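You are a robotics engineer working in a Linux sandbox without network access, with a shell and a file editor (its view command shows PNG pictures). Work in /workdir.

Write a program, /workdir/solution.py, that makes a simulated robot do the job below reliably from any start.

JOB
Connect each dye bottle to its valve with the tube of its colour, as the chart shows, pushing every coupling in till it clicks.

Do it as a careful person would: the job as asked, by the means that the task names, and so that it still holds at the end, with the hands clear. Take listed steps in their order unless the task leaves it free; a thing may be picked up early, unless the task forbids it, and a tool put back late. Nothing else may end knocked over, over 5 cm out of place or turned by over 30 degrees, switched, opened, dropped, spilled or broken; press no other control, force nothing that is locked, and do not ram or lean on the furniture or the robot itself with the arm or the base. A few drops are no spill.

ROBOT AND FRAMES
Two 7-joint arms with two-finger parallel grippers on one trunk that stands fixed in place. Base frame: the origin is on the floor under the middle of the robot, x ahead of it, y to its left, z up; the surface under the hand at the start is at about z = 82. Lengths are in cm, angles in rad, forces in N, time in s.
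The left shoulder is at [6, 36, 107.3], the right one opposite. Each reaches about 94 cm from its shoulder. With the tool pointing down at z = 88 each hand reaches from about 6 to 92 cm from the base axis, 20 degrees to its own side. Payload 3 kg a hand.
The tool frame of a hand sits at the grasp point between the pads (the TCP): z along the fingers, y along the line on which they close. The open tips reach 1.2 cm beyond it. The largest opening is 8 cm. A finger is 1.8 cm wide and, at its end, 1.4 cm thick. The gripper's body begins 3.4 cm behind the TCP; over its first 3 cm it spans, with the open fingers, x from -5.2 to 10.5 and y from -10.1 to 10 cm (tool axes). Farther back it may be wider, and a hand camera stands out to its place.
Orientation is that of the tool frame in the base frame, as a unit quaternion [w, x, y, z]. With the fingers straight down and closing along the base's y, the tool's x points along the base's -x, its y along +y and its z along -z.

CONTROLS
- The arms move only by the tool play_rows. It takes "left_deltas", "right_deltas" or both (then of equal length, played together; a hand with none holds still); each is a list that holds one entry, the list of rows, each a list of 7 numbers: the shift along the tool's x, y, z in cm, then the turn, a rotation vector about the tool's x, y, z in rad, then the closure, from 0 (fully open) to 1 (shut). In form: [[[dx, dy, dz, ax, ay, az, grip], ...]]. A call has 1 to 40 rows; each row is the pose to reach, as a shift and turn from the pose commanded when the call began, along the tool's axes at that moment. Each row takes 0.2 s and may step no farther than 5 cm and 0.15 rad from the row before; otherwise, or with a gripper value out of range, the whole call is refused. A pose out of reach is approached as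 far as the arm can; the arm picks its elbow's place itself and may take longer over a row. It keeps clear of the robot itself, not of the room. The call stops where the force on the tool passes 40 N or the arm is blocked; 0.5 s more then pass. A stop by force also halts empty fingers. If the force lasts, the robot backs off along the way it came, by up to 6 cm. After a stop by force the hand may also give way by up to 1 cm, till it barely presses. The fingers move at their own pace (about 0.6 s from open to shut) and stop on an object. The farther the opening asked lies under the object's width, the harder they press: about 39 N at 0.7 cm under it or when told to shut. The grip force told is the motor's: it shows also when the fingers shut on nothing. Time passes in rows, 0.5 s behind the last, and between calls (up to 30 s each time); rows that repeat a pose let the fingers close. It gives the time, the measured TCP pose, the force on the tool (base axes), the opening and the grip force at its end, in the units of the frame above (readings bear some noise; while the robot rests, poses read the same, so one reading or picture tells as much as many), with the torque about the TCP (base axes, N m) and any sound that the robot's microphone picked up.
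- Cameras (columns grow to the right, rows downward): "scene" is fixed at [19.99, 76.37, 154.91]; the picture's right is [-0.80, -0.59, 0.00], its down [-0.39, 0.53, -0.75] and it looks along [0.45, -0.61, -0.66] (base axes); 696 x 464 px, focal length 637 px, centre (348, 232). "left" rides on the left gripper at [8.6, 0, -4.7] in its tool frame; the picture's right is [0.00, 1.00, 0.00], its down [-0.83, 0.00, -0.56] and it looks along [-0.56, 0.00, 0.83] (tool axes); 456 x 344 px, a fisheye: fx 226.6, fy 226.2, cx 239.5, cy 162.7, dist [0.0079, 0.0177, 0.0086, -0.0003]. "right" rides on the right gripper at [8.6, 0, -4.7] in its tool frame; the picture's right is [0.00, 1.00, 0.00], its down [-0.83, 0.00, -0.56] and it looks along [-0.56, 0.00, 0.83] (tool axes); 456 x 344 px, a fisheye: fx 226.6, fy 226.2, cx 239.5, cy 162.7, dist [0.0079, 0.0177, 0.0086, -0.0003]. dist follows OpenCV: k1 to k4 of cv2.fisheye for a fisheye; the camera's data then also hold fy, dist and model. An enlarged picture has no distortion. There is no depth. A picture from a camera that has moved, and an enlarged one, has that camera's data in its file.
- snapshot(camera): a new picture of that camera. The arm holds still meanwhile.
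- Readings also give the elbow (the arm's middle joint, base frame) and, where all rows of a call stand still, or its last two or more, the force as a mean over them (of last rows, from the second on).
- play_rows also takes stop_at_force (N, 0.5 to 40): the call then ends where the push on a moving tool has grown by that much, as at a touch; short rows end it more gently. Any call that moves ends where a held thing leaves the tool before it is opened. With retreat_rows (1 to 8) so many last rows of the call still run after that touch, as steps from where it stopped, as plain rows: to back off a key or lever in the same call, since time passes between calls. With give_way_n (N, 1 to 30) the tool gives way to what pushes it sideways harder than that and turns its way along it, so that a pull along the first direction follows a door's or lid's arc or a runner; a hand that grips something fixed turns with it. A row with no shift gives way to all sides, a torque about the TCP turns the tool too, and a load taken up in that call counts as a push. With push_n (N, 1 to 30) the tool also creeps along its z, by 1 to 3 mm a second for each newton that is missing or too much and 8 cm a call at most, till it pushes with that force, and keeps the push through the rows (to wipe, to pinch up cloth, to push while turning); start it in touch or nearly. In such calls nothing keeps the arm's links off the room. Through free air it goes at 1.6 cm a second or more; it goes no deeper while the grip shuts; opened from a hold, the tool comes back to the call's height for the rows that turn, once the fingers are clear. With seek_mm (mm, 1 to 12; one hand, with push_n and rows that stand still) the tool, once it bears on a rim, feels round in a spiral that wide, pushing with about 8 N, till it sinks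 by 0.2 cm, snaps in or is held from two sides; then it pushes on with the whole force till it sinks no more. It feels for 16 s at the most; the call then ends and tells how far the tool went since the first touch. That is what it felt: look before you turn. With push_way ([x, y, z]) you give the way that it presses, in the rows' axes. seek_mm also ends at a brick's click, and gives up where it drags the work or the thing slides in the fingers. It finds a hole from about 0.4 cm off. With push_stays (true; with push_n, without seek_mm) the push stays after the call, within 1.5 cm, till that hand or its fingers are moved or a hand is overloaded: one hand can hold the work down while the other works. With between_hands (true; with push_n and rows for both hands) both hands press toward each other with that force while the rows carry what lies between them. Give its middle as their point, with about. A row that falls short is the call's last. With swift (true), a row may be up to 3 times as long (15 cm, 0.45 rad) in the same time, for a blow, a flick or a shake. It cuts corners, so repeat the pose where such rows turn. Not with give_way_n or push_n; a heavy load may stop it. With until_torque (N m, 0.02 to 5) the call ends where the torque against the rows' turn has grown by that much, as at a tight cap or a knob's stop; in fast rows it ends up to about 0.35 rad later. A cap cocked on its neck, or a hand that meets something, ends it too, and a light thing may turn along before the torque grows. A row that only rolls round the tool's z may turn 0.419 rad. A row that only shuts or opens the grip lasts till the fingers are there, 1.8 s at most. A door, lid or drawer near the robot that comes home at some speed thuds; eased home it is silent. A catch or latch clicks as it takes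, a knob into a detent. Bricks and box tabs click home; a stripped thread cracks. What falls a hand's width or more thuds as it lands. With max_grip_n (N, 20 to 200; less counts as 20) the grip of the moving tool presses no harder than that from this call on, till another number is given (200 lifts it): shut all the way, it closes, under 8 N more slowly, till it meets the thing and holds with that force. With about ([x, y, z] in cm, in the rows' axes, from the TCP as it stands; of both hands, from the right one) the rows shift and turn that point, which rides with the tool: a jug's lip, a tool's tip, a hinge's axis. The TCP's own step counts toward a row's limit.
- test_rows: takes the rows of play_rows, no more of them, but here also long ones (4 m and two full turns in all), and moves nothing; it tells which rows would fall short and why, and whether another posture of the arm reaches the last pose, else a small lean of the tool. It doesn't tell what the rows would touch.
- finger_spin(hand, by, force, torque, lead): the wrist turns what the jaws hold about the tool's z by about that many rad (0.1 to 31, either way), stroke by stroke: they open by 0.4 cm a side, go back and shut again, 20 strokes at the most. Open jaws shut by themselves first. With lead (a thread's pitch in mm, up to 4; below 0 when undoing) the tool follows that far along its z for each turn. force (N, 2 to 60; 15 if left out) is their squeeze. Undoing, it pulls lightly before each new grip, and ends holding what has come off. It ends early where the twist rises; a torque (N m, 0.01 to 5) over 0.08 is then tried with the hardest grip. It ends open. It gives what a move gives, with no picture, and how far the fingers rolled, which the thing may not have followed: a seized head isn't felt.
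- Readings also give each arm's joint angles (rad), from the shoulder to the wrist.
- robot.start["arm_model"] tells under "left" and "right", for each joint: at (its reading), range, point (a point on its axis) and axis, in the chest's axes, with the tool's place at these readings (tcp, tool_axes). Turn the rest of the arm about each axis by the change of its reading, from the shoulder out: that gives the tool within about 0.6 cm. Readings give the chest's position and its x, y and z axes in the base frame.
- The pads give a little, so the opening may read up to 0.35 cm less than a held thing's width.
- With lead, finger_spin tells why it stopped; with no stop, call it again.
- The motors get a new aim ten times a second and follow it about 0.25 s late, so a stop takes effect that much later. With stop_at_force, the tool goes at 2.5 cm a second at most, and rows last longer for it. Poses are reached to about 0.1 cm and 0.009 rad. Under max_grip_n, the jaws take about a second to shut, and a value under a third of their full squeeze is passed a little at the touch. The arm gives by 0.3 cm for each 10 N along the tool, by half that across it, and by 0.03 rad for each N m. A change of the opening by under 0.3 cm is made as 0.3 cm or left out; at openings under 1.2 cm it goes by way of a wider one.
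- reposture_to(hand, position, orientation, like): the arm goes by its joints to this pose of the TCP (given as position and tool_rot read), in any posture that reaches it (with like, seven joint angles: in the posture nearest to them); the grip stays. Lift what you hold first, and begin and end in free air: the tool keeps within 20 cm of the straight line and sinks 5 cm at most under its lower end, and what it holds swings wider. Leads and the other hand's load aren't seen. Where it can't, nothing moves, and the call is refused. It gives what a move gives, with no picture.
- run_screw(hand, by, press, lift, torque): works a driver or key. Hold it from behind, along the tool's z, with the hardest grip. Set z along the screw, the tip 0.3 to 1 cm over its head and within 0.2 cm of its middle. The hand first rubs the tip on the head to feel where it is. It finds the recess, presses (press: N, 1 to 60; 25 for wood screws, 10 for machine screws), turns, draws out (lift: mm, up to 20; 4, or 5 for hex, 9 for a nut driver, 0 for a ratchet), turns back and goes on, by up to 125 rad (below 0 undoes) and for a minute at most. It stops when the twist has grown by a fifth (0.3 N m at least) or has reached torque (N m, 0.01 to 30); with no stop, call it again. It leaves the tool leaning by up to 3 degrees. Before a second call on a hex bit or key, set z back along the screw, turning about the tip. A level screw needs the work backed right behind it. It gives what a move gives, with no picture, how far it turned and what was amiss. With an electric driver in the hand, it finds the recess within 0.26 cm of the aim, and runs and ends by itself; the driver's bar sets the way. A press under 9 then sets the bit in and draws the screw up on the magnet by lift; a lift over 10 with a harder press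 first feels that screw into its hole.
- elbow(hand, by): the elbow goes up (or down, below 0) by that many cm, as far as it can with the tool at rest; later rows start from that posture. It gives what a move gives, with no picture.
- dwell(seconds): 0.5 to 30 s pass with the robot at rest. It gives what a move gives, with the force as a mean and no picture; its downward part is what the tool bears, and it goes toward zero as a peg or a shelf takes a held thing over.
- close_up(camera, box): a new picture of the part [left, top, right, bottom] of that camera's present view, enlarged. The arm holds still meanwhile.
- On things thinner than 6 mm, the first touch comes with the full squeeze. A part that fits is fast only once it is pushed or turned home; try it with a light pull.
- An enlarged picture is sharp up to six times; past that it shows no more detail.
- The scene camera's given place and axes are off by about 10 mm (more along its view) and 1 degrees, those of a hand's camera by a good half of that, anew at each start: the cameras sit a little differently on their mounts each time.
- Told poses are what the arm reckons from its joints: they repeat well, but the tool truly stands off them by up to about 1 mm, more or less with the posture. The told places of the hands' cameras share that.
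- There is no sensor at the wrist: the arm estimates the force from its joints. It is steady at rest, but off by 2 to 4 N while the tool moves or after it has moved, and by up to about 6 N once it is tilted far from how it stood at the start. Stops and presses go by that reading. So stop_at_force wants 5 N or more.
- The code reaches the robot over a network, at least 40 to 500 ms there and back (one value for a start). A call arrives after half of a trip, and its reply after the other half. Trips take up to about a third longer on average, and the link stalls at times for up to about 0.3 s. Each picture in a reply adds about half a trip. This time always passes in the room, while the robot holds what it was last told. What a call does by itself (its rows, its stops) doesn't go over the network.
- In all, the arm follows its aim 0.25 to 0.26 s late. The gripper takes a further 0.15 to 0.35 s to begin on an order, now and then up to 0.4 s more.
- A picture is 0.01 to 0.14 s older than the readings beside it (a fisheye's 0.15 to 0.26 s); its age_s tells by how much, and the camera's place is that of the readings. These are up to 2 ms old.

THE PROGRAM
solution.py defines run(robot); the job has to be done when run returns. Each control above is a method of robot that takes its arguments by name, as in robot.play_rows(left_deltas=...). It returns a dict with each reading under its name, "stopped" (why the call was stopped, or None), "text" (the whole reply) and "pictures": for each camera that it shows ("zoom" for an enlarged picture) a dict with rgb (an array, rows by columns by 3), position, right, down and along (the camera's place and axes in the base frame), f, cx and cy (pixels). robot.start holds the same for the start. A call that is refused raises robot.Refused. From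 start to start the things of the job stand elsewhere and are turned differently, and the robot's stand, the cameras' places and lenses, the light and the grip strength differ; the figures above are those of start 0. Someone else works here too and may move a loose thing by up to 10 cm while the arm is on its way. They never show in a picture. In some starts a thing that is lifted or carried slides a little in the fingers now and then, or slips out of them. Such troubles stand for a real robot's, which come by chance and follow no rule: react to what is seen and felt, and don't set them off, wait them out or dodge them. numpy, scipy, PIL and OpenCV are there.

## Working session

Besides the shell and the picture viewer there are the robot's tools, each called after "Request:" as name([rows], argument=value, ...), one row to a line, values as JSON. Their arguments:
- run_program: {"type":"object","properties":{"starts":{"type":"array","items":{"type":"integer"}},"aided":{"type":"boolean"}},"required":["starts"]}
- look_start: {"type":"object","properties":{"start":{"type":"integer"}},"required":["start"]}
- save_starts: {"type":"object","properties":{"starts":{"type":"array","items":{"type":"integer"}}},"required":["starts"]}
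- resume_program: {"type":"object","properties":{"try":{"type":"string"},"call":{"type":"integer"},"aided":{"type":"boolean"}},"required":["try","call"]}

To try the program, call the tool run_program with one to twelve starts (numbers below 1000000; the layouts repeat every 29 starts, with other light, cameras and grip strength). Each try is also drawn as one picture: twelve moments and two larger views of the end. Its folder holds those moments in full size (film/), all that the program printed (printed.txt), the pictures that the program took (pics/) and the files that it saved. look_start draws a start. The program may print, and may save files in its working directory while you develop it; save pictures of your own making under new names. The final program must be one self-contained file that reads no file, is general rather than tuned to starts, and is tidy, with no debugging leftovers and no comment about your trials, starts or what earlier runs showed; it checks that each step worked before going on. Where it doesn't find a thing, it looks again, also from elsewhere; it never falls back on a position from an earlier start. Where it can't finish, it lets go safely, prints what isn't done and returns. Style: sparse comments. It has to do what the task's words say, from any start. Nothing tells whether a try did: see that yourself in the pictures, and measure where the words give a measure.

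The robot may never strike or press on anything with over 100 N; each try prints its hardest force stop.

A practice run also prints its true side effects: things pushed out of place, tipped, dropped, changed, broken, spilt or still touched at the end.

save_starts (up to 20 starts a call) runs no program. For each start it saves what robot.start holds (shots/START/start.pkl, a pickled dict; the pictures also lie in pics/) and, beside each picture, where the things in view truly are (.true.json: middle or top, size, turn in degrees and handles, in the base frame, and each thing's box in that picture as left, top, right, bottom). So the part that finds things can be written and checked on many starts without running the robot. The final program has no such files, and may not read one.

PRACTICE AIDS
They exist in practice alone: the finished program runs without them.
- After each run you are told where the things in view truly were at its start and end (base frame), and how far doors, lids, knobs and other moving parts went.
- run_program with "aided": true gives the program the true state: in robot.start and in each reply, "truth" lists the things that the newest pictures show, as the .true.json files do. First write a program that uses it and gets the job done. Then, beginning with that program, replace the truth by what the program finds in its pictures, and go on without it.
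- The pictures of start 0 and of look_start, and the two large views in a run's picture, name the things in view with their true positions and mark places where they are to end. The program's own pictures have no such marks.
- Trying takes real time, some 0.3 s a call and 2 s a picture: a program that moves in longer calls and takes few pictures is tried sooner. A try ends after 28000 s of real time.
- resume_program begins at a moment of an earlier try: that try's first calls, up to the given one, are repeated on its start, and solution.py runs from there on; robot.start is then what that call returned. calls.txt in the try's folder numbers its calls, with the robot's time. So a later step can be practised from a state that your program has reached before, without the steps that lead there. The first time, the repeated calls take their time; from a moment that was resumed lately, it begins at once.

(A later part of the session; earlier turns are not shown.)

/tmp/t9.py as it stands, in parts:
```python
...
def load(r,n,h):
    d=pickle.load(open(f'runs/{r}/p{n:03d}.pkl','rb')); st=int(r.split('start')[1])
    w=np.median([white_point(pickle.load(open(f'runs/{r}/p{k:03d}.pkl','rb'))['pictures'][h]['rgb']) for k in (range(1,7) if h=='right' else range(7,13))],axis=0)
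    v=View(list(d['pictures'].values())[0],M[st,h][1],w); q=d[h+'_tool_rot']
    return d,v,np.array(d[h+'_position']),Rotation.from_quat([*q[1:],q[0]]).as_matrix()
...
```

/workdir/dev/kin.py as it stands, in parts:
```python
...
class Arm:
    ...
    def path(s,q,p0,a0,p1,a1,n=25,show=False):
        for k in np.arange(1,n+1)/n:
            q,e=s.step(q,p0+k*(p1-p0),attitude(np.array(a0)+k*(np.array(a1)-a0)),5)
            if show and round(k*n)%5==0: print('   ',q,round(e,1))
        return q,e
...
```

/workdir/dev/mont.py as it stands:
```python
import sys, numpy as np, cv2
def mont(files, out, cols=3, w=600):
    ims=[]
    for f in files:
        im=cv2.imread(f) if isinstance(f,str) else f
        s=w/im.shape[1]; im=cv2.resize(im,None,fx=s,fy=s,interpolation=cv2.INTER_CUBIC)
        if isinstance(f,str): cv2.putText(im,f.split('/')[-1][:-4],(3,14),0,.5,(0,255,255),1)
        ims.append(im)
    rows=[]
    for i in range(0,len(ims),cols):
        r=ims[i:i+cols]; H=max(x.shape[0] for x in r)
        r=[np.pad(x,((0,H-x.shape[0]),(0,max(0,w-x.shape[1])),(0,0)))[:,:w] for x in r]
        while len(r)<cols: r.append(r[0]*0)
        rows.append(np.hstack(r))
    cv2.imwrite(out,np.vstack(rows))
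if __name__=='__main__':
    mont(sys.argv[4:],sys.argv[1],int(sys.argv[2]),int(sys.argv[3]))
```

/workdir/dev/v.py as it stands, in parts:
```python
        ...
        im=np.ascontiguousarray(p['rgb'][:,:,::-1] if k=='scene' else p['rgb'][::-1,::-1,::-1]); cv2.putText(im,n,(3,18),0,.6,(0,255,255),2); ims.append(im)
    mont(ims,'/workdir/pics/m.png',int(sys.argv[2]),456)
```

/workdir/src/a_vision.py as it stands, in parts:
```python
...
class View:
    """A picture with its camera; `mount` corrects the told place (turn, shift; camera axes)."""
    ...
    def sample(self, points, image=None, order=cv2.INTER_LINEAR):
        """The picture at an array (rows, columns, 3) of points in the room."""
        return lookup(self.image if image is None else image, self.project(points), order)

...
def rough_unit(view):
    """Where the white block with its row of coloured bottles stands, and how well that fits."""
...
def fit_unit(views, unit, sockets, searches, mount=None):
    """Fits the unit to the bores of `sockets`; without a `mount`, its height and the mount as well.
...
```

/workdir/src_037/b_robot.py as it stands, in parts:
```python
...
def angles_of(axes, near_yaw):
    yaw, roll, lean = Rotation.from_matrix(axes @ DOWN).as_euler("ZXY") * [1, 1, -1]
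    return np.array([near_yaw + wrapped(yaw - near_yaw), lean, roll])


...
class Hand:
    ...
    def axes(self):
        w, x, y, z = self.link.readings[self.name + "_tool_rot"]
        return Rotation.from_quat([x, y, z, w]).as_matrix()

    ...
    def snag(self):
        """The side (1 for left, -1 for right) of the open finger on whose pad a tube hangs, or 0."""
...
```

```bash
cd /workdir && cat > dev/pv.py <<'EOF'
"""python dev/pv.py RUN COLS FROM TO [cam] -> montage of a run's own pictures by picture number"""
import sys, glob, os, json, cv2, numpy as np
run, cols, a, b = sys.argv[1], int(sys.argv[2]), int(sys.argv[3]), int(sys.argv[4])
cam = sys.argv[5] if len(sys.argv) > 5 else ""
fs = sorted((int(os.path.basename(f).split("_")[0]), f) for f in glob.glob(f"runs/{run}/pics/*{cam}.png"))
fs = [(n, f) for n, f in fs if a <= n <= b]
W = 1500 // cols; H = W * 344 // 456
tiles = []
for n, f in fs:
    im = cv2.resize(cv2.imread(f), (W, H), interpolation=cv2.INTER_AREA)
    j = json.load(open(f[:-4] + ".json"))
    cv2.putText(im, f"{os.path.basename(f)[:-4]} {np.round(j['position']).astype(int).tolist()}", (3, 14), 0, 0.45, (0, 255, 255), 1)
    tiles.append(im)
while len(tiles) % cols: tiles.append(np.zeros((H, W, 3), np.uint8))
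cv2.imwrite("pics/m.png", np.vstack([np.hstack(tiles[i:i + cols]) for i in range(0, len(tiles), cols)]))
print(len(fs), [n for n, _ in fs])
EOF
cat runs/037_start129/pics/1001_right.json; ls runs/037_start129/pics | grep png | sort -n | awk -F_ '$1>690 && $1<920' | tr '\n' ' '
```

```text
{"position": [27.82, -48.0, 101.0], "right": [-0.1581, 0.9874, -0.0026], "down": [0.5748, 0.0942, 0.8129], "along": [0.8028, 0.1271, -0.5824], "f": 226.6, "cx": 239.5, "cy": 162.7, "fy": 226.2, "dist": [0.0079, 0.0177, 0.0086, -0.0003], "model": "fisheye", "age_s": 0.228}692_right.png 700_right.png 703_zoom.png 716_right.png 718_right.png 721_left.png 723_left.png 740_left.png 745_right.png 747_right.png 750_zoom.png 755_zoom.png 759_right.png 761_zoom.png 778_right.png 785_right.png 786_zoom.png 787_zoom.png 788_zoom.png 789_zoom.png 790_zoom.png 791_zoom.png 793_right.png 794_zoom.png 795_zoom.png 796_zoom.png 797_zoom.png 798_zoom.png 799_zoom.png 801_right.png 803_right.png 805_right.png 807_right.png 809_right.png 812_left.png 816_right.png 819_left.png 824_right.png 838_right.png 840_right.png 842_right.png 844_right.png 846_right.png 848_right.png 852_left.png 854_left.png 858_right.png 878_right.png 881_right.png 883_right.png 885_right.png 887_right.png 889_right.png 893_right.png 895_right.png 897_right.png 899_right.png 901_right.png 903_right.png 905_right.png 907_right.png 910_right.png 912_right.png 914_right.png 916_right.png 919_right.png 
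```

```bash
cd /workdir && python dev/pv.py 037_start129 5 690 860
```

```text
47 [692, 700, 703, 716, 718, 721, 723, 740, 745, 747, 750, 755, 759, 761, 778, 785, 786, 787, 788, 789, 790, 791, 793, 794, 795, 796, 797, 798, 799, 801, 803, 805, 807, 809, 812, 816, 819, 824, 838, 840, 842, 844, 846, 848, 852, 854, 858]
```

View /workdir/pics/m.png

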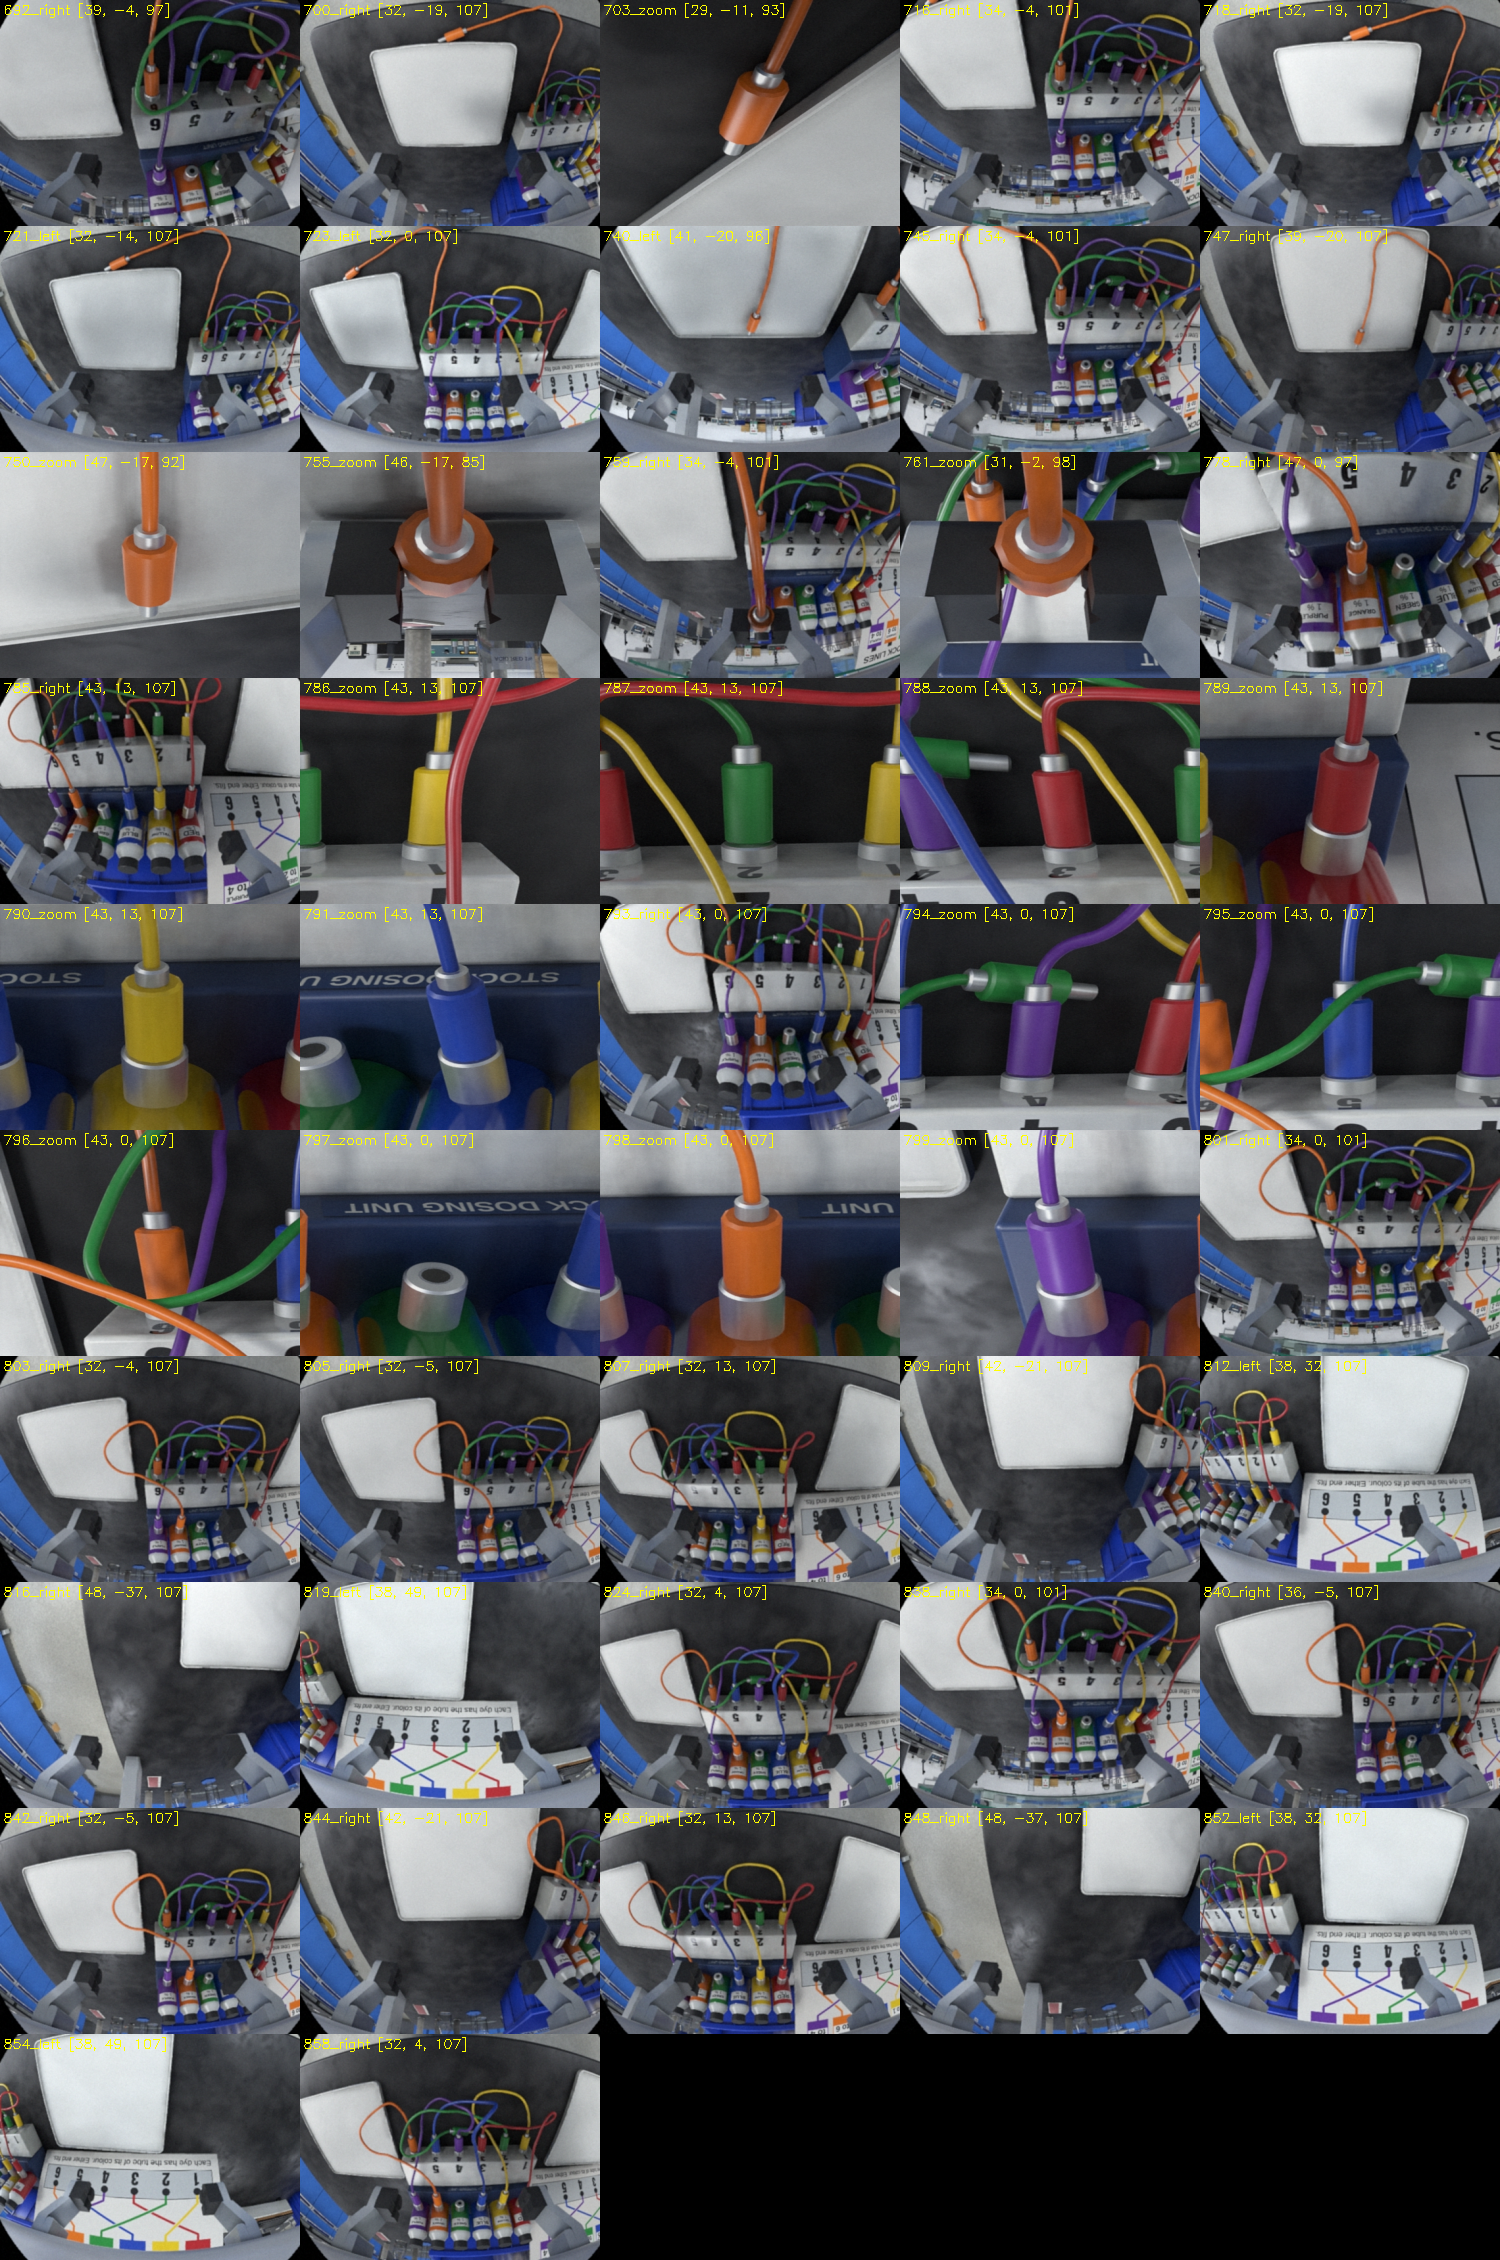

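```bash
cd /workdir && python dev/pv.py 037_start129 6 170 470 t; cp pics/m.png pics/m1.png; python dev/pv.py 037_start129 4 858 900
```

```text
20 [183, 189, 209, 219, 232, 252, 262, 281, 303, 311, 324, 343, 353, 371, 394, 401, 414, 416, 432, 455]
11 [858, 878, 881, 883, 885, 887, 889, 893, 895, 897, 899]
```

View /workdir/pics/m1.png

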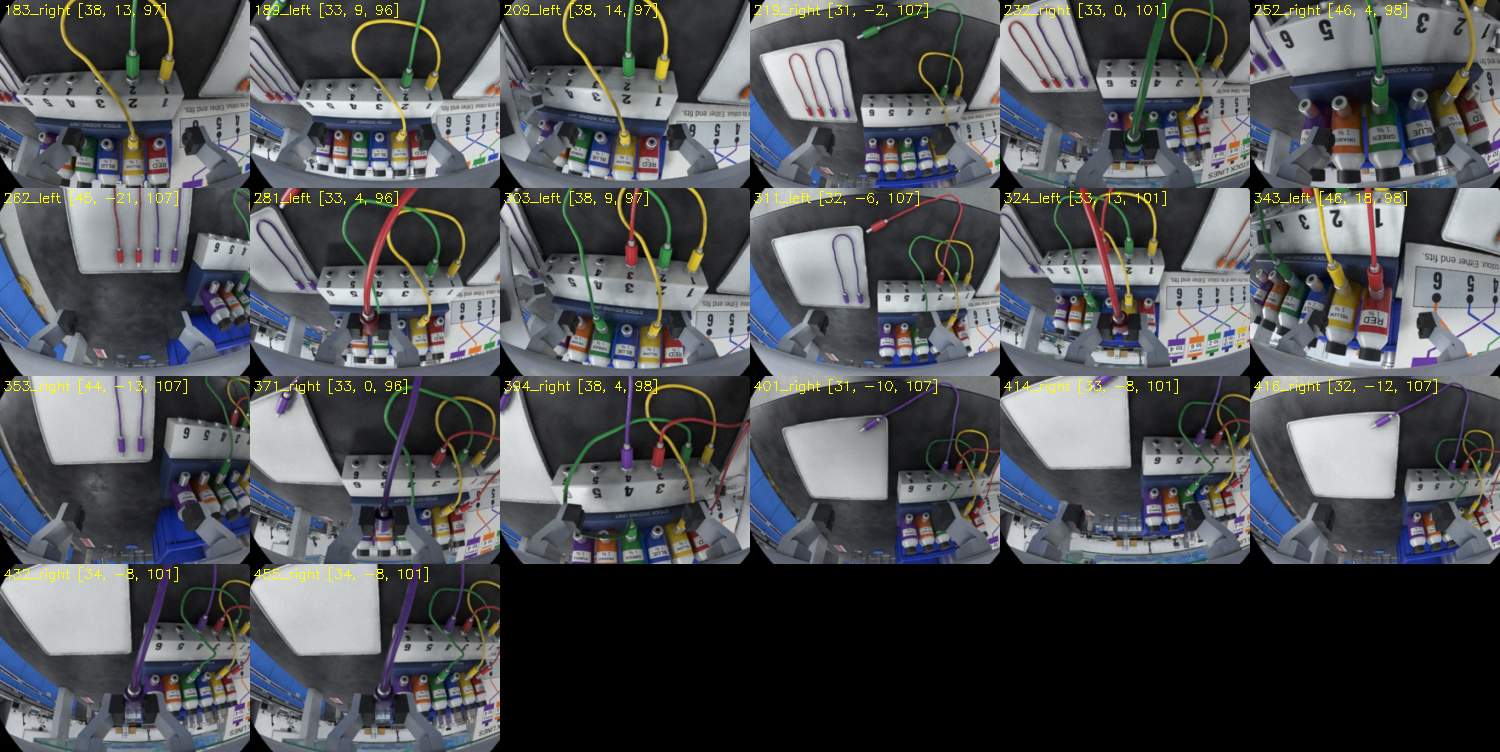

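View /workdir/pics/m.png

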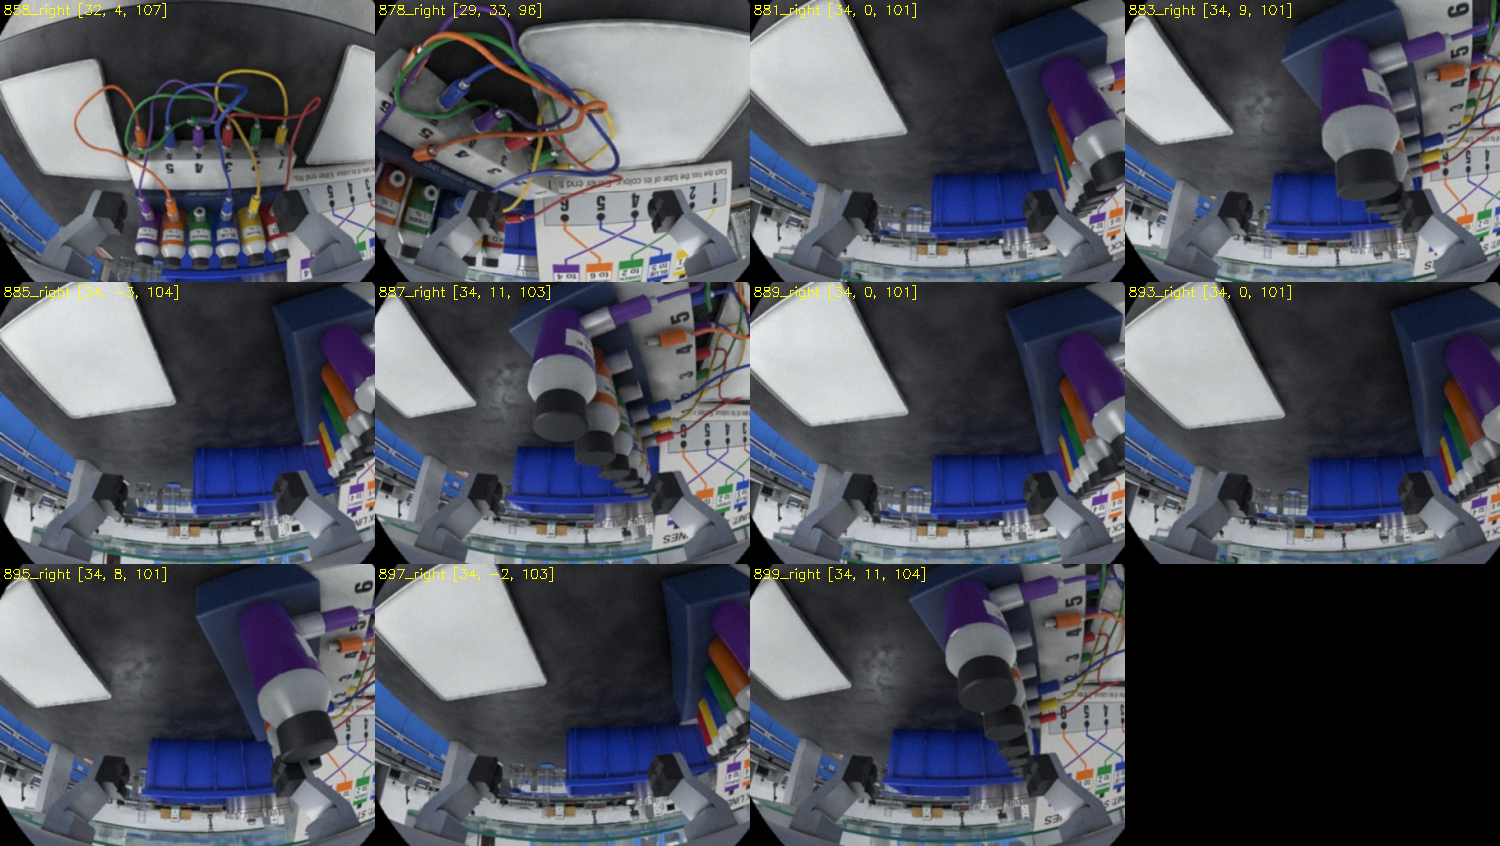

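```bash
cd /workdir && python dev/pv.py 037_start129 4 450 692
```

```text
35 [455, 457, 474, 482, 485, 493, 504, 506, 519, 525, 527, 531, 543, 549, 556, 562, 568, 577, 580, 588, 592, 594, 611, 618, 620, 623, 628, 644, 649, 652, 655, 660, 670, 672, 692]
```

View /workdir/pics/m.png

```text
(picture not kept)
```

```bash
cd /workdir && sed -n 1,175p src/a_vision.py
```

```text
"""Connects the dye bottles of a dosing unit to their valves, as the chart beside it shows.

Lengths are in cm. One hand plugs a coupling in while the other holds the loose unit down.
"""
import collections
import contextlib
import itertools
import re

import cv2
import numpy as np
from scipy.optimize import least_squares, linear_sum_assignment
from scipy.spatial.transform import Rotation

BENCH = 82.0
TRAY_FLOOR = 0.5
PITCH = 4.2
VALVE_HEIGHT = 2.6
BOTTLE_ROW = np.array([8.3, 0.0, 6.2])
RADIUS, HALF_BODY, TO_TIP = 0.71, 1.32, 2.6
FERRULE, TO_FERRULE = 0.39, 1.8
TUBE, SEATED = 0.25, 1.28
X, Y, Z = np.eye(3)

# Hue of each dye, and how far below and above it a pixel may lie (degrees).
HUES = {"red": (-2, 22, 12), "orange": (23, 12, 13), "yellow": (49, 12, 22),
        "green": (130, 35, 35), "blue": (228, 22, 20), "purple": (272, 22, 30)}


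def normed(v):
    return v / (np.linalg.norm(v, axis=-1, keepdims=True) + 1e-12)


def about_z(angle):
    return Rotation.from_rotvec(angle * Z).as_matrix()


def heading(yaw, pitch=0.0):
    return np.stack(np.broadcast_arrays(np.cos(yaw) * np.cos(pitch), np.sin(yaw) * np.cos(pitch),
                                        np.sin(pitch)), -1)


def wrapped(angle):
    return (angle + np.pi) % (2 * np.pi) - np.pi


def ramp(value, zero, one):
    return np.clip((value - zero) / (one - zero), 0, 1)


def patch_points(centre, across, down, half_w, half_h, step):
    s = np.arange(-round(half_w / step), round(half_w / step) + 1) * step
    t = np.arange(-round(half_h / step), round(half_h / step) + 1) * step
    return centre + s[None, :, None] * across + t[:, None, None] * down


def white_point(rgb):
    image = rgb.astype(np.float32)
    top, low = image.max(2), image.min(2)
    pale = (top - low < 0.3 * top) & (top < 250)
    if pale.sum() < 200:
        return np.full(3, 220, np.float32)
    white = np.median(image[pale & (top >= np.percentile(top[pale], 85))], axis=0)
    return white * max(1.0, 170 / white.mean())


def colours_of(rgb, white):
    """Hue, saturation, value, and where orange or yellow is burnt too pale to tell which it is."""
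    raw = cv2.GaussianBlur(rgb.astype(np.float32), (0, 0), 0.7)
    hue, saturation, value = cv2.split(cv2.cvtColor(np.minimum(raw, 255 * white / white.max()) / white,
                                                    cv2.COLOR_RGB2HSV))
    red, green, blue = cv2.split(raw)
    warmth = 1 - blue / white[2] * white[1] / (green + 1)
    burnt = (red > 250) & (warmth > 0.05) & ((rgb.min(2) > 250).mean() > 0.03)
    hue = np.where(burnt & (green < 240) & (warmth < 0.6), np.minimum(hue, 27), hue)
    pale = burnt & (green >= 240) & (warmth < 0.3)
    return hue, np.where(pale, np.clip(3 * warmth - 0.1, saturation, 0.6), saturation), value, pale


class View:
    """A picture with its camera; `mount` corrects the told place (turn, shift; camera axes)."""

    def __init__(self, picture, mount=None, white=None):
        self.white = white_point(picture["rgb"]) if white is None else white
        self.image = (picture["rgb"] / self.white).astype(np.float32)
        self.colours = colours_of(picture["rgb"], self.white)
        u, _, vt = np.linalg.svd(np.array([picture[k] for k in ("right", "down", "along")], float))
        self.told_axes, self.told_place = u @ vt, np.array(picture["position"], float)
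        self.f = np.array([picture["f"], picture.get("fy", picture["f"])], float)
        self.c = np.array([picture["cx"], picture["cy"]], float)
        self.k = np.array(picture["dist"], float) if picture.get("model") == "fisheye" else None
        self.set_mount(np.zeros(6) if mount is None else mount)

    def set_mount(self, mount):
        self.axes = Rotation.from_rotvec(mount[:3]).as_matrix() @ self.told_axes
        self.place = self.told_place + mount[3:] @ self.told_axes

    def _stretch(self, t):
        t2, k = t * t, self.k
        return 1 + t2 * (k[0] + t2 * (k[1] + t2 * (k[2] + t2 * k[3])))

    def project(self, points):
        q = (np.asarray(points, float) - self.place) @ self.axes.T
        if self.k is None:
            return q[..., :2] / np.maximum(q[..., 2:], 1e-3) * self.f + self.c
        r = np.hypot(q[..., 0], q[..., 1]) + 1e-9
        t = np.arctan2(r, q[..., 2])
        return q[..., :2] * (t * self._stretch(t) / r)[..., None] * self.f + self.c

    def ray(self, pixels):
        m = (np.asarray(pixels, float) - self.c) / self.f
        if self.k is None:
            return normed(np.concatenate([m, np.ones_like(m[..., :1])], -1) @ self.axes)
        d = np.linalg.norm(m, axis=-1) + 1e-9
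        t = d
        for _ in range(12):
            t = d / self._stretch(t)
        return np.concatenate([m * (np.sin(t) / d)[..., None], np.cos(t)[..., None]], -1) @ self.axes

    def on_level(self, pixels, z):
        r = self.ray(pixels)
        return self.place + r * ((z - self.place[2]) / np.minimum(r[..., 2], -1e-3))[..., None]

    def inside(self, pixels, margin=0):
        h, w = self.image.shape[:2]
        return ((pixels >= margin) & (pixels <= [w - 1 - margin, h - 1 - margin])).all(-1)

    def sample(self, points, image=None, order=cv2.INTER_LINEAR):
        """The picture at an array (rows, columns, 3) of points in the room."""
        return lookup(self.image if image is None else image, self.project(points), order)

    def _hue_off(self, colour):
        return (self.colours[0] - HUES[colour][0] + 180) % 360 - 180

    def _hue_share(self, colour):
        _, saturation, value, pale = self.colours
        _, below, above = HUES[colour]
        off = self._hue_off(colour)
        share = ramp(off, -below - 3, -below + 3) * ramp(off, above + 3, above - 3)
        return np.where(pale, colour in ("orange", "yellow"), share), saturation, value

    def tint(self, colour):
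        """How strongly each pixel has that colour, from 0 to about 0.8."""
        share, saturation, value = self._hue_share(colour)
        return (share * saturation * value * ramp(saturation, 0.12, 0.3)).astype(np.float32)

    def dye_at(self, middle, axis):
        """The colour of the coupling that lies there."""
        body = patch_points(middle, axis, np.cross(Z, axis), 1.2, 0.6, 0.1)
        return max(HUES, key=lambda colour: self.sample(body, self.tint(colour)).mean())

    def crossed(self, colour, others, middle, frame):
        """Whether a tube of one of the other colours lies over the coupling that is held there."""
        top = patch_points(middle + frame @ [-0.3, 0, RADIUS], frame[:, 0], frame[:, 1], 0.9, 0.25, 0.05)
        share, saturation, value = self._hue_share(colour)
        foreign = sum(self._hue_share(other)[0] for other in others) > share
        foreign &= (np.abs(self._hue_off(colour)) > 20) & (saturation > 0.5) & (value > 0.08) & (value < 0.8)
        note("crossed", float(self.sample(top, foreign.astype(np.float32), cv2.INTER_NEAREST).mean()))
        return self.sample(top, foreign.astype(np.float32), cv2.INTER_NEAREST).mean() > 0.1

    def silhouette(self, colour):
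        """1 on a thing of that colour, its highlights and shade included, and 0 on a pale ground."""
        share, saturation, value = self._hue_share(colour)
        own = ramp(np.maximum(share, ramp(np.abs(self._hue_off(colour)), 36, 30)) * saturation, 0.05, 0.22)
        washed_out = ramp(saturation, 0.1, 0.2) * ramp(saturation, 0.36, 0.28)
        return (np.maximum(own, washed_out) * ramp(saturation * value, 0.02, 0.05)).astype(np.float32)


def lookup(image, pixels, order=cv2.INTER_LINEAR):
    uv = np.clip(pixels, -1e4, 1e4).astype(np.float32)
    return cv2.remap(image, uv[..., 0], uv[..., 1], order)


class Solid:
    """A box from `low` to `high` in a frame of its own."""
```

```bash
cd /workdir && python - <<'EOF'
import cv2, numpy as np
d='runs/037_start129/pics/'
ims=[cv2.imread(d+f) for f in ('543_right.png','549_right.png','556_right.png','562_right.png')]
crops=[cv2.resize(im[190:344,290:456],None,fx=2.25,fy=2.25,interpolation=cv2.INTER_CUBIC) for im in ims]
z=[cv2.imread(d+f) for f in ('527_zoom.png','531_zoom.png')]
print([i.shape for i in z])
top=np.hstack(crops)
z=[cv2.resize(i,(top.shape[1]//2,top.shape[1]//2*i.shape[0]//i.shape[1])) for i in z]
bot=np.hstack(z)
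cv2.imwrite('pics/m.png',np.vstack([top[:, :bot.shape[1]],bot]))
EOF
grep -h "SNAG\|TUG" runs/03[3-6]_start*/log.txt | cut -c1-160 | head -60
```

```text
[(456, 456, 3), (456, 456, 3)]
#7 p2 t709 TUG [-0.07, 0.07, 2.31] [2.1, 4.2, -3.2] [0.1, 0.1, -0.18] 0
#9 p3 t711 SNAG 1 3
#736 p133 t1672 TUG [0.01, 0.17, 4.36] [-0.1, -0.2, -0.9]
#737 p133 t1674 SNAG 0 -1.0 3
```

View /workdir/pics/m.png

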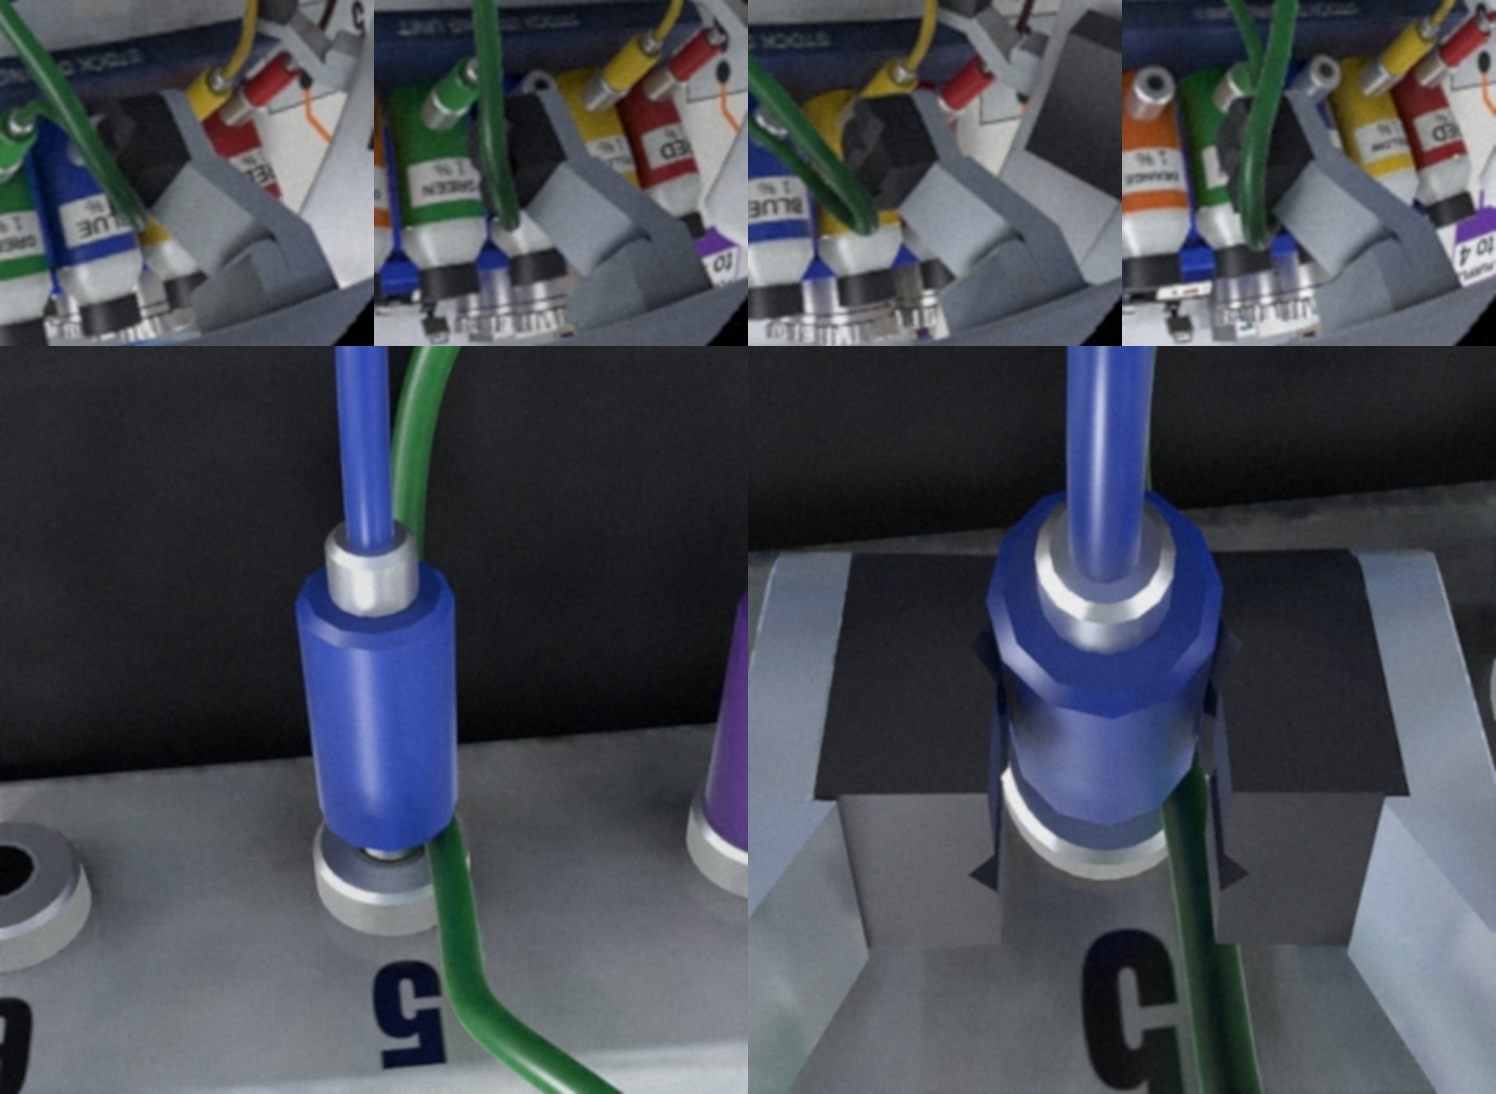

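```bash
cd /workdir && cat src/x3.py | head -90; cat dev/v.py dev/off.py mk.sh final.sh; cat dev/resume.py | head -50
```

```text
LIMIT, MAXT = 12, 12
import sys,pickle,numpy as np,cv2
sys.path.insert(0,'/workdir/dev')
from mont import mont
import glob
if __name__=='__main__':
    run=glob.glob('/workdir/runs/'+sys.argv[1]+'*')[0] if '_' not in sys.argv[1] else '/workdir/runs/'+sys.argv[1]
    ims=[]
    for n in sys.argv[3:]:
        d=pickle.load(open(f'{run}/p{int(n):03d}.pkl','rb')); k,p=list(d['pictures'].items())[0]
        im=np.ascontiguousarray(p['rgb'][:,:,::-1] if k=='scene' else p['rgb'][::-1,::-1,::-1]); cv2.putText(im,n,(3,18),0,.6,(0,255,255),2); ims.append(im)
    mont(ims,'/workdir/pics/m.png',int(sys.argv[2]),456)
import sys,pickle,time,glob,re,ast,os,types
sys.path.insert(0,'/workdir/dev')
from mont import mont
exec(''.join(open(f'/workdir/src/{n}.py').read() for n in ('a_vision','b_robot','c_job')))
np.set_printoptions(suppress=True,linewidth=200,precision=2)
def note(*a): print(*a)
def ends(j): return ''
def pk(r,n): return pickle.load(open(f'/workdir/runs/{r}/p{n:03d}.pkl','rb'))
def job_of(r):
    """a Job calibrated from the run's first pictures"""
    f=f'/tmp/job_{r}.pkl'; st=int(r.split('start')[1])%29
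    j=Job(types.SimpleNamespace(start=pickle.load(open(f'/workdir/shots/{st}/start.pkl','rb'))))
    if os.path.exists(f): C=pickle.load(open(f,'rb'))
    else:
        C={}; pics={'left':[],'right':[]}; n=1
        while len(pics['left'])<7:
            (k,p),=pk(r,n)['pictures'].items(); pics[k].append(p); n+=1
        if int(r[:3])>=21: pics['right']=pics['right'][:-1]
        o=ast.literal_eval(re.search(r'scene (\[.*?\])',open(f'/workdir/runs/{r}/log.txt').read()).group(1))
        u=Unit(o,min((rough_unit(View(p))[0] for p in pics['right']+pics['left'][:2]),key=lambda u:np.linalg.norm(u.origin-o)).yaw)
        for h,ps in (('right',pics['right'][-6:]),('left',pics['left'][:6])):
            vs=[View(p) for p in ps]; u,m,seen=fit_unit(vs,u,range(12),(1.5,.9,.5,.4)); C[h]=(m,u.bench,np.median([v.white for v in vs],axis=0))
        C['unit']=(u.origin,u.yaw); C['chart']=pics['left'][6]; pickle.dump(C,open(f,'wb'))
    j.unit=Unit(*C['unit'])
    for h in j.hands: h.mount,h.bench,h.white=C[h.name]
    c,j.board=read_chart(View(C['chart'],j.left.mount,j.left.white),j.left.bench); j.wanted=c+['red','yellow','blue','green','orange','purple']; j.edge=j.unit.origin[0]-FRONT_EDGE
    return j
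def view_of(j,r,n,hand=None):
    d=pk(r,n); (k,p),=d['pictures'].items(); j.link.readings.update(d)
    h=min(j.hands,key=lambda h:np.linalg.norm(h.position-p['position'])); return View(p,h.mount,h.white),h
def ground_of(j,r,n):
    v,h=view_of(j,r,n); return Ground(v,j.unit_for(h),j.solids(),j.edge),h
def draw(g,colour,extra=()):
    im=np.ascontiguousarray((np.clip(lookup(g.view.image,g.pixels),0,1.15)*220*(0.4+0.6*g.seen[...,None])).astype(np.uint8)[...,::-1])
    c=g.clutter(colour); im[(c>0)]=im[c>0]//2+np.array([100,0,100],np.uint8)
    cell=lambda q:tuple(np.round((q[1::-1]-g.points[0,0,1::-1])/g.STEP).astype(int).tolist())
    for p,a in g.stretches(colour): cv2.line(im,cell(p-.5*a),cell(p+.5*a),(0,0,0),1)
    for p,a,s in g.couplings(colour): cv2.arrowedLine(im,cell(p),cell(p+4*a),(255,255,0),1)
    for p in extra: cv2.circle(im,cell(p),5,(0,255,0),1)
    return np.ascontiguousarray(im[::-1,::-1])
#!/bin/sh
cd /workdir; cat src/a_vision.py src/b_robot.py src/c_job.py src/dbg.py $1 > solution.py; python -m py_compile solution.py; rm -rf __pycache__; date
#!/bin/sh
cd /workdir; cat src/a_vision.py src/b_robot.py src/c_job.py | grep -v '^ *note(' > ${1:-solution.py}
python -m py_compile ${1:-solution.py}; rm -rf __pycache__; python -m pyflakes ${1:-solution.py} 2>/dev/null
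grep -n "note(\|ends(self\|LIMIT\|open(" ${1:-solution.py}; awk 'length > 120 {print FILENAME": "FNR" is long"}' ${1:-solution.py}; wc -l ${1:-solution.py}; date
exec(open('/workdir/dev/off.py').read())
# resume.py RUN plugged started limit maxt [extra]
r=sys.argv[1]; j=job_of(r); plugged=eval(sys.argv[2]); started=eval(sys.argv[3])
L=lambda a:np.asarray(a).tolist()
open('/workdir/src/x8.py','w').write(f'''
LIMIT, MAXT = {sys.argv[4]}, {sys.argv[5]}
_init = Job.__init__
def init(self, robot):
    pictures = {{n: robot.snapshot(camera=n)["pictures"][n] for n in ("left", "right")}}
    start = dict(robot.start); start.update(robot.dwell(seconds=0.5)); start["pictures"] = pictures
    class R:
        def __getattr__(self, k): return start if k == "start" else getattr(robot, k)
    _init(self, R())
    self.unit, self.edge, self.wanted = Unit({L(j.unit.origin)}, {j.unit.yaw}), {j.edge}, {j.wanted}
    self.board = Solid(*map(np.array, {[L(j.board.origin),L(j.board.axes),L(j.board.low),L(j.board.high)]}))
    for hand, (m, b, w) in zip(self.hands, {[(L(h.mount),float(h.bench),L(h.white)) for h in j.hands]}):
        hand.mount, hand.bench, hand.white = np.array(m), b, np.array(w, np.float32)
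    self.plugged, self.started = set({plugged}), set({started})
    {sys.argv[6] if len(sys.argv)>6 else 'pass'}
Job.__init__ = init
_todo = Job.todo
Job.todo = lambda self: _todo(self)[:len(_todo(self)) - 12 + LIMIT]
''')
```

```bash
cd /workdir && awk '$1>=488 && $1<=530' runs/037_start129/calls.txt | awk '{printf "%s:%s:%s ", $1, $2, substr($4,1,4)}' | fold -w 200; ls runs/036_start112 | head -8; grep -n "def fit_unit" -A32 src/a_vision.py
```

```text
488:1072.6:play 489:1074.4:play 490:1077.0:play 491:1077.3:snap 492:1079.0:play 493:1080.5:play 494:1083.0:play 495:1084.5:play 496:1086.8:play 497:1087.1:snap 498:1089.2:play 499:1090.6:play 500:1094
.3:play 501:1095.9:play 502:1098.5:play 503:1098.8:snap 504:1103.4:play 505:1105.5:play 506:1108.7:play 507:1110.5:play 508:1113.0:play 509:1113.3:snap 510:1120.3:play 511:1122.1:play 512:1123.7:play 
513:1128.1:play 514:1130.5:repo 515:1134.3:play 516:1139.1:play 517:1139.3:snap 518:1142.8:play 519:1144.3:play 520:1144.6:clos 521:1146.6:play 522:1147.9:play 523:1150.4:play 524:1151.4:play 525:1153
.2:play 526:1155.5:play 527:1157.5:play 528:1157.7:clos 529:1159.5:play 530:1163.5:play calls.txt
film
film.png
log.txt
p001.pkl
p002.pkl
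p003.pkl
p004.pkl
279:def fit_unit(views, unit, sockets, searches, mount=None):
280-    """Fits the unit to the bores of `sockets`; without a `mount`, its height and the mount as well.
281-
282-    Gives the unit, the mount and the sockets seen where the fit puts them, once for each view.
283-    """
284-    free = 10 if mount is None else 3
285-    start = np.array([*unit.origin[:2], unit.yaw, unit.origin[2], *(np.zeros(6) if mount is None else mount)])
286-    spread = np.array([1.0, 1.0, 0.06, 0.5, 0.01, 0.01, 0.01, 0.5, 0.5, 0.7])[:free]
287-
288-    def build(values):
289-        values = np.concatenate([values, start[free:]])
290-        for view in views:
291-            view.set_mount(values[4:])
292-        return Unit(values[[0, 1, 3]], values[2]), values[4:]
293-
294-    def misses(values):
295-        placed = build(values)[0].sockets
296-        return np.concatenate([view.project(placed[list(bores)]) - np.array(list(bores.values()))
297-                               for view, bores in zip(views, found) if bores])
298-
299-    values = start[:free]
300-    for search in searches:
301-        unit = build(values)[0]
302-        found = [{s: bore for s in sockets
303-                  if (bore := find_bore(view, unit.sockets[s], unit.axes, search)) is not None}
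304-                 for view in views]
305-        if not any(found):
306-            return unit, start[4:], []
307-        values = least_squares(lambda v: np.append(misses(v) / 0.4, (v - start[:free]) / spread),
308-                               values, loss="soft_l1").x
309-    close = np.linalg.norm(misses(values), axis=1) < 1.2
310-    return *build(values), [s for s, good in zip(itertools.chain(*found), close) if good]
311-
```

```bash
cd /workdir && cat > dev/fin.py <<'EOF'
"""helpers for final-build runs (pics/ only)"""
exec(open('/workdir/dev/off.py').read())
import json
def pics_of(r):
    out={}
    for f in glob.glob(f'/workdir/runs/{r}/pics/*.json'):
        if 'true' in f: continue
        n,k=os.path.basename(f)[:-5].split('_')
        if k=='scene' or int(n)==0: continue
        out[int(n)]=(k,f)
    return dict(sorted(out.items()))
def load(f):
    p=json.load(open(f)); p['rgb']=cv2.imread(f[:-5]+'.png')[:,:,::-1].copy(); return p
CAM=np.array([[0,1,0],[-0.829,0,-0.559],[-0.559,0,0.829]])
def tool_of(p):
    A=np.array([p[k] for k in ('right','down','along')]); axes=A.T@CAM
    u,_,vt=np.linalg.svd(axes); axes=u@vt
    return np.array(p['position'])-axes@np.array([8.6,0,-4.7]),axes
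def calib(r):
    f=f'/tmp/fin_{r}.pkl'
    if os.path.exists(f): return pickle.load(open(f,'rb'))
    P=pics_of(r); C={}
    for h in ('right','left'):
        ps=[load(f_) for k,f_ in [v for v in P.values() if v[0]==h][:16]]
        leans=[angles_of(tool_of(p)[1],0)[1] for p in ps]
        best=None
        for i in [i for i,l in enumerate(leans) if abs(l-0.75)<0.05]:
            vs=[View(p) for p in ps[i:i+6]]
            if len(vs)<6: continue
            for g in (5,3):
                u=rough_unit(vs[g])[0]
                if u is None: continue
                u,m,seen=fit_unit(vs,u,range(12),(1.5,.9,.5,.4))
                if best is None or len(seen)>best[0]: best=(len(seen),m,u.bench,np.median([v.white for v in vs],axis=0),u.origin,u.yaw)
                if len(seen)>55: break
        C[h]=best
    pickle.dump(C,open(f,'wb')); return C
EOF
cat > /tmp/a.py <<'EOF'
exec(open('/workdir/dev/fin.py').read())
from multiprocessing import Pool
def one(r):
    C=calib(r); out=[]
    for n,(k,f) in pics_of(r).items():
        if k=='zoom' or n<55: continue
        p=json.load(open(f)); pos,axes=tool_of(p); a=angles_of(axes,0); h=pos[2]-C[k][2]
        track=abs(a[1]-0.35)<0.012 and abs(a[2])<0.012 and h>12.3
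        if h<19 and not track and abs(a[1])>0.02:
            v=View(load(f),C[k][1],C[k][3])
            for side in (1,-1):
                pts=np.array([[(0.9,side*y,z) for y in np.arange(3,5.6,0.04)] for z in np.arange(1.4,-2.2,-0.04)])
                hsv=[v.sample(pos+pts@axes.T,c,cv2.INTER_NEAREST if i==0 else cv2.INTER_LINEAR) for i,c in enumerate(v.colours[:3])]
                out.append((r,n,side,v.sample(pos+pts@axes.T),hsv))
    return out,(r,C['right'][0],C['left'][0])
runs=[f'037_start{s}' for s in range(124,136)]
with Pool(4) as P: res=P.map(one,runs)
print([x[1] for x in res]); D=sum((x[0] for x in res),[]); print(len(D)); pickle.dump(D,open('/tmp/snag.pkl','wb'))
EOF
nproc; time python /tmp/a.py
```

```text
2
[('037_start124', 6, 70), ('037_start125', 46, 69), ('037_start126', 71, 69), ('037_start127', 5, 69), ('037_start128', 71, 70), ('037_start129', 70, 69), ('037_start130', 69, 59), ('037_start131', 70, 70), ('037_start132', 70, 69), ('037_start133', 70, 70), ('037_start134', 69, 69), ('037_start135', 70, 70)]
454
real	0m22.708s
user	0m39.959s
sys	0m1.160s
```

```bash
cd /workdir && cat > /tmp/b.py <<'EOF'
import pickle, numpy as np, cv2
D=[d for d in pickle.load(open('/tmp/snag.pkl','rb')) if d[0][-3:] not in ('124','127')]
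ys=np.arange(3,5.6,0.04); zs=np.arange(1.4,-2.2,-0.04)
def feat(d,y0=4.1,y1=4.6,z0=-0.8,z1=0.2):
    h,s,v=d[4]; m=((ys>=y0)&(ys<=y1))[None]&((zs>=z0)&(zs<=z1))[:,None]
    return np.percentile((s*v)[m],85), np.percentile(s[m],85)
D.sort(key=lambda d:-feat(d)[1])
T=[]
for d in D[:30]+D[30::60][:6]:
    im=cv2.resize((np.clip(d[3],0,1)**0.7*255).astype(np.uint8)[:,:,::-1],None,fx=2.5,fy=2.5).copy()
    px=lambda y,z:(int((y-3)/0.04*2.5),int((1.4-z)/0.04*2.5))
    cv2.rectangle(im,px(4.15,0.2),px(4.65,-0.7),(255,255,255),1)
    cv2.putText(im,f'{d[0][-3:]}:{d[1]} {d[2]}',(2,12),0,.42,(0,255,255),1); cv2.putText(im,'%.2f %.2f'%feat(d),(2,26),0,.42,(0,255,255),1)
    T.append(im)
cv2.imwrite('pics/m.png',np.vstack([np.hstack(T[i:i+9]) for i in range(0,36,9)]))
EOF
python /tmp/b.py
```

```text
(no output)
```

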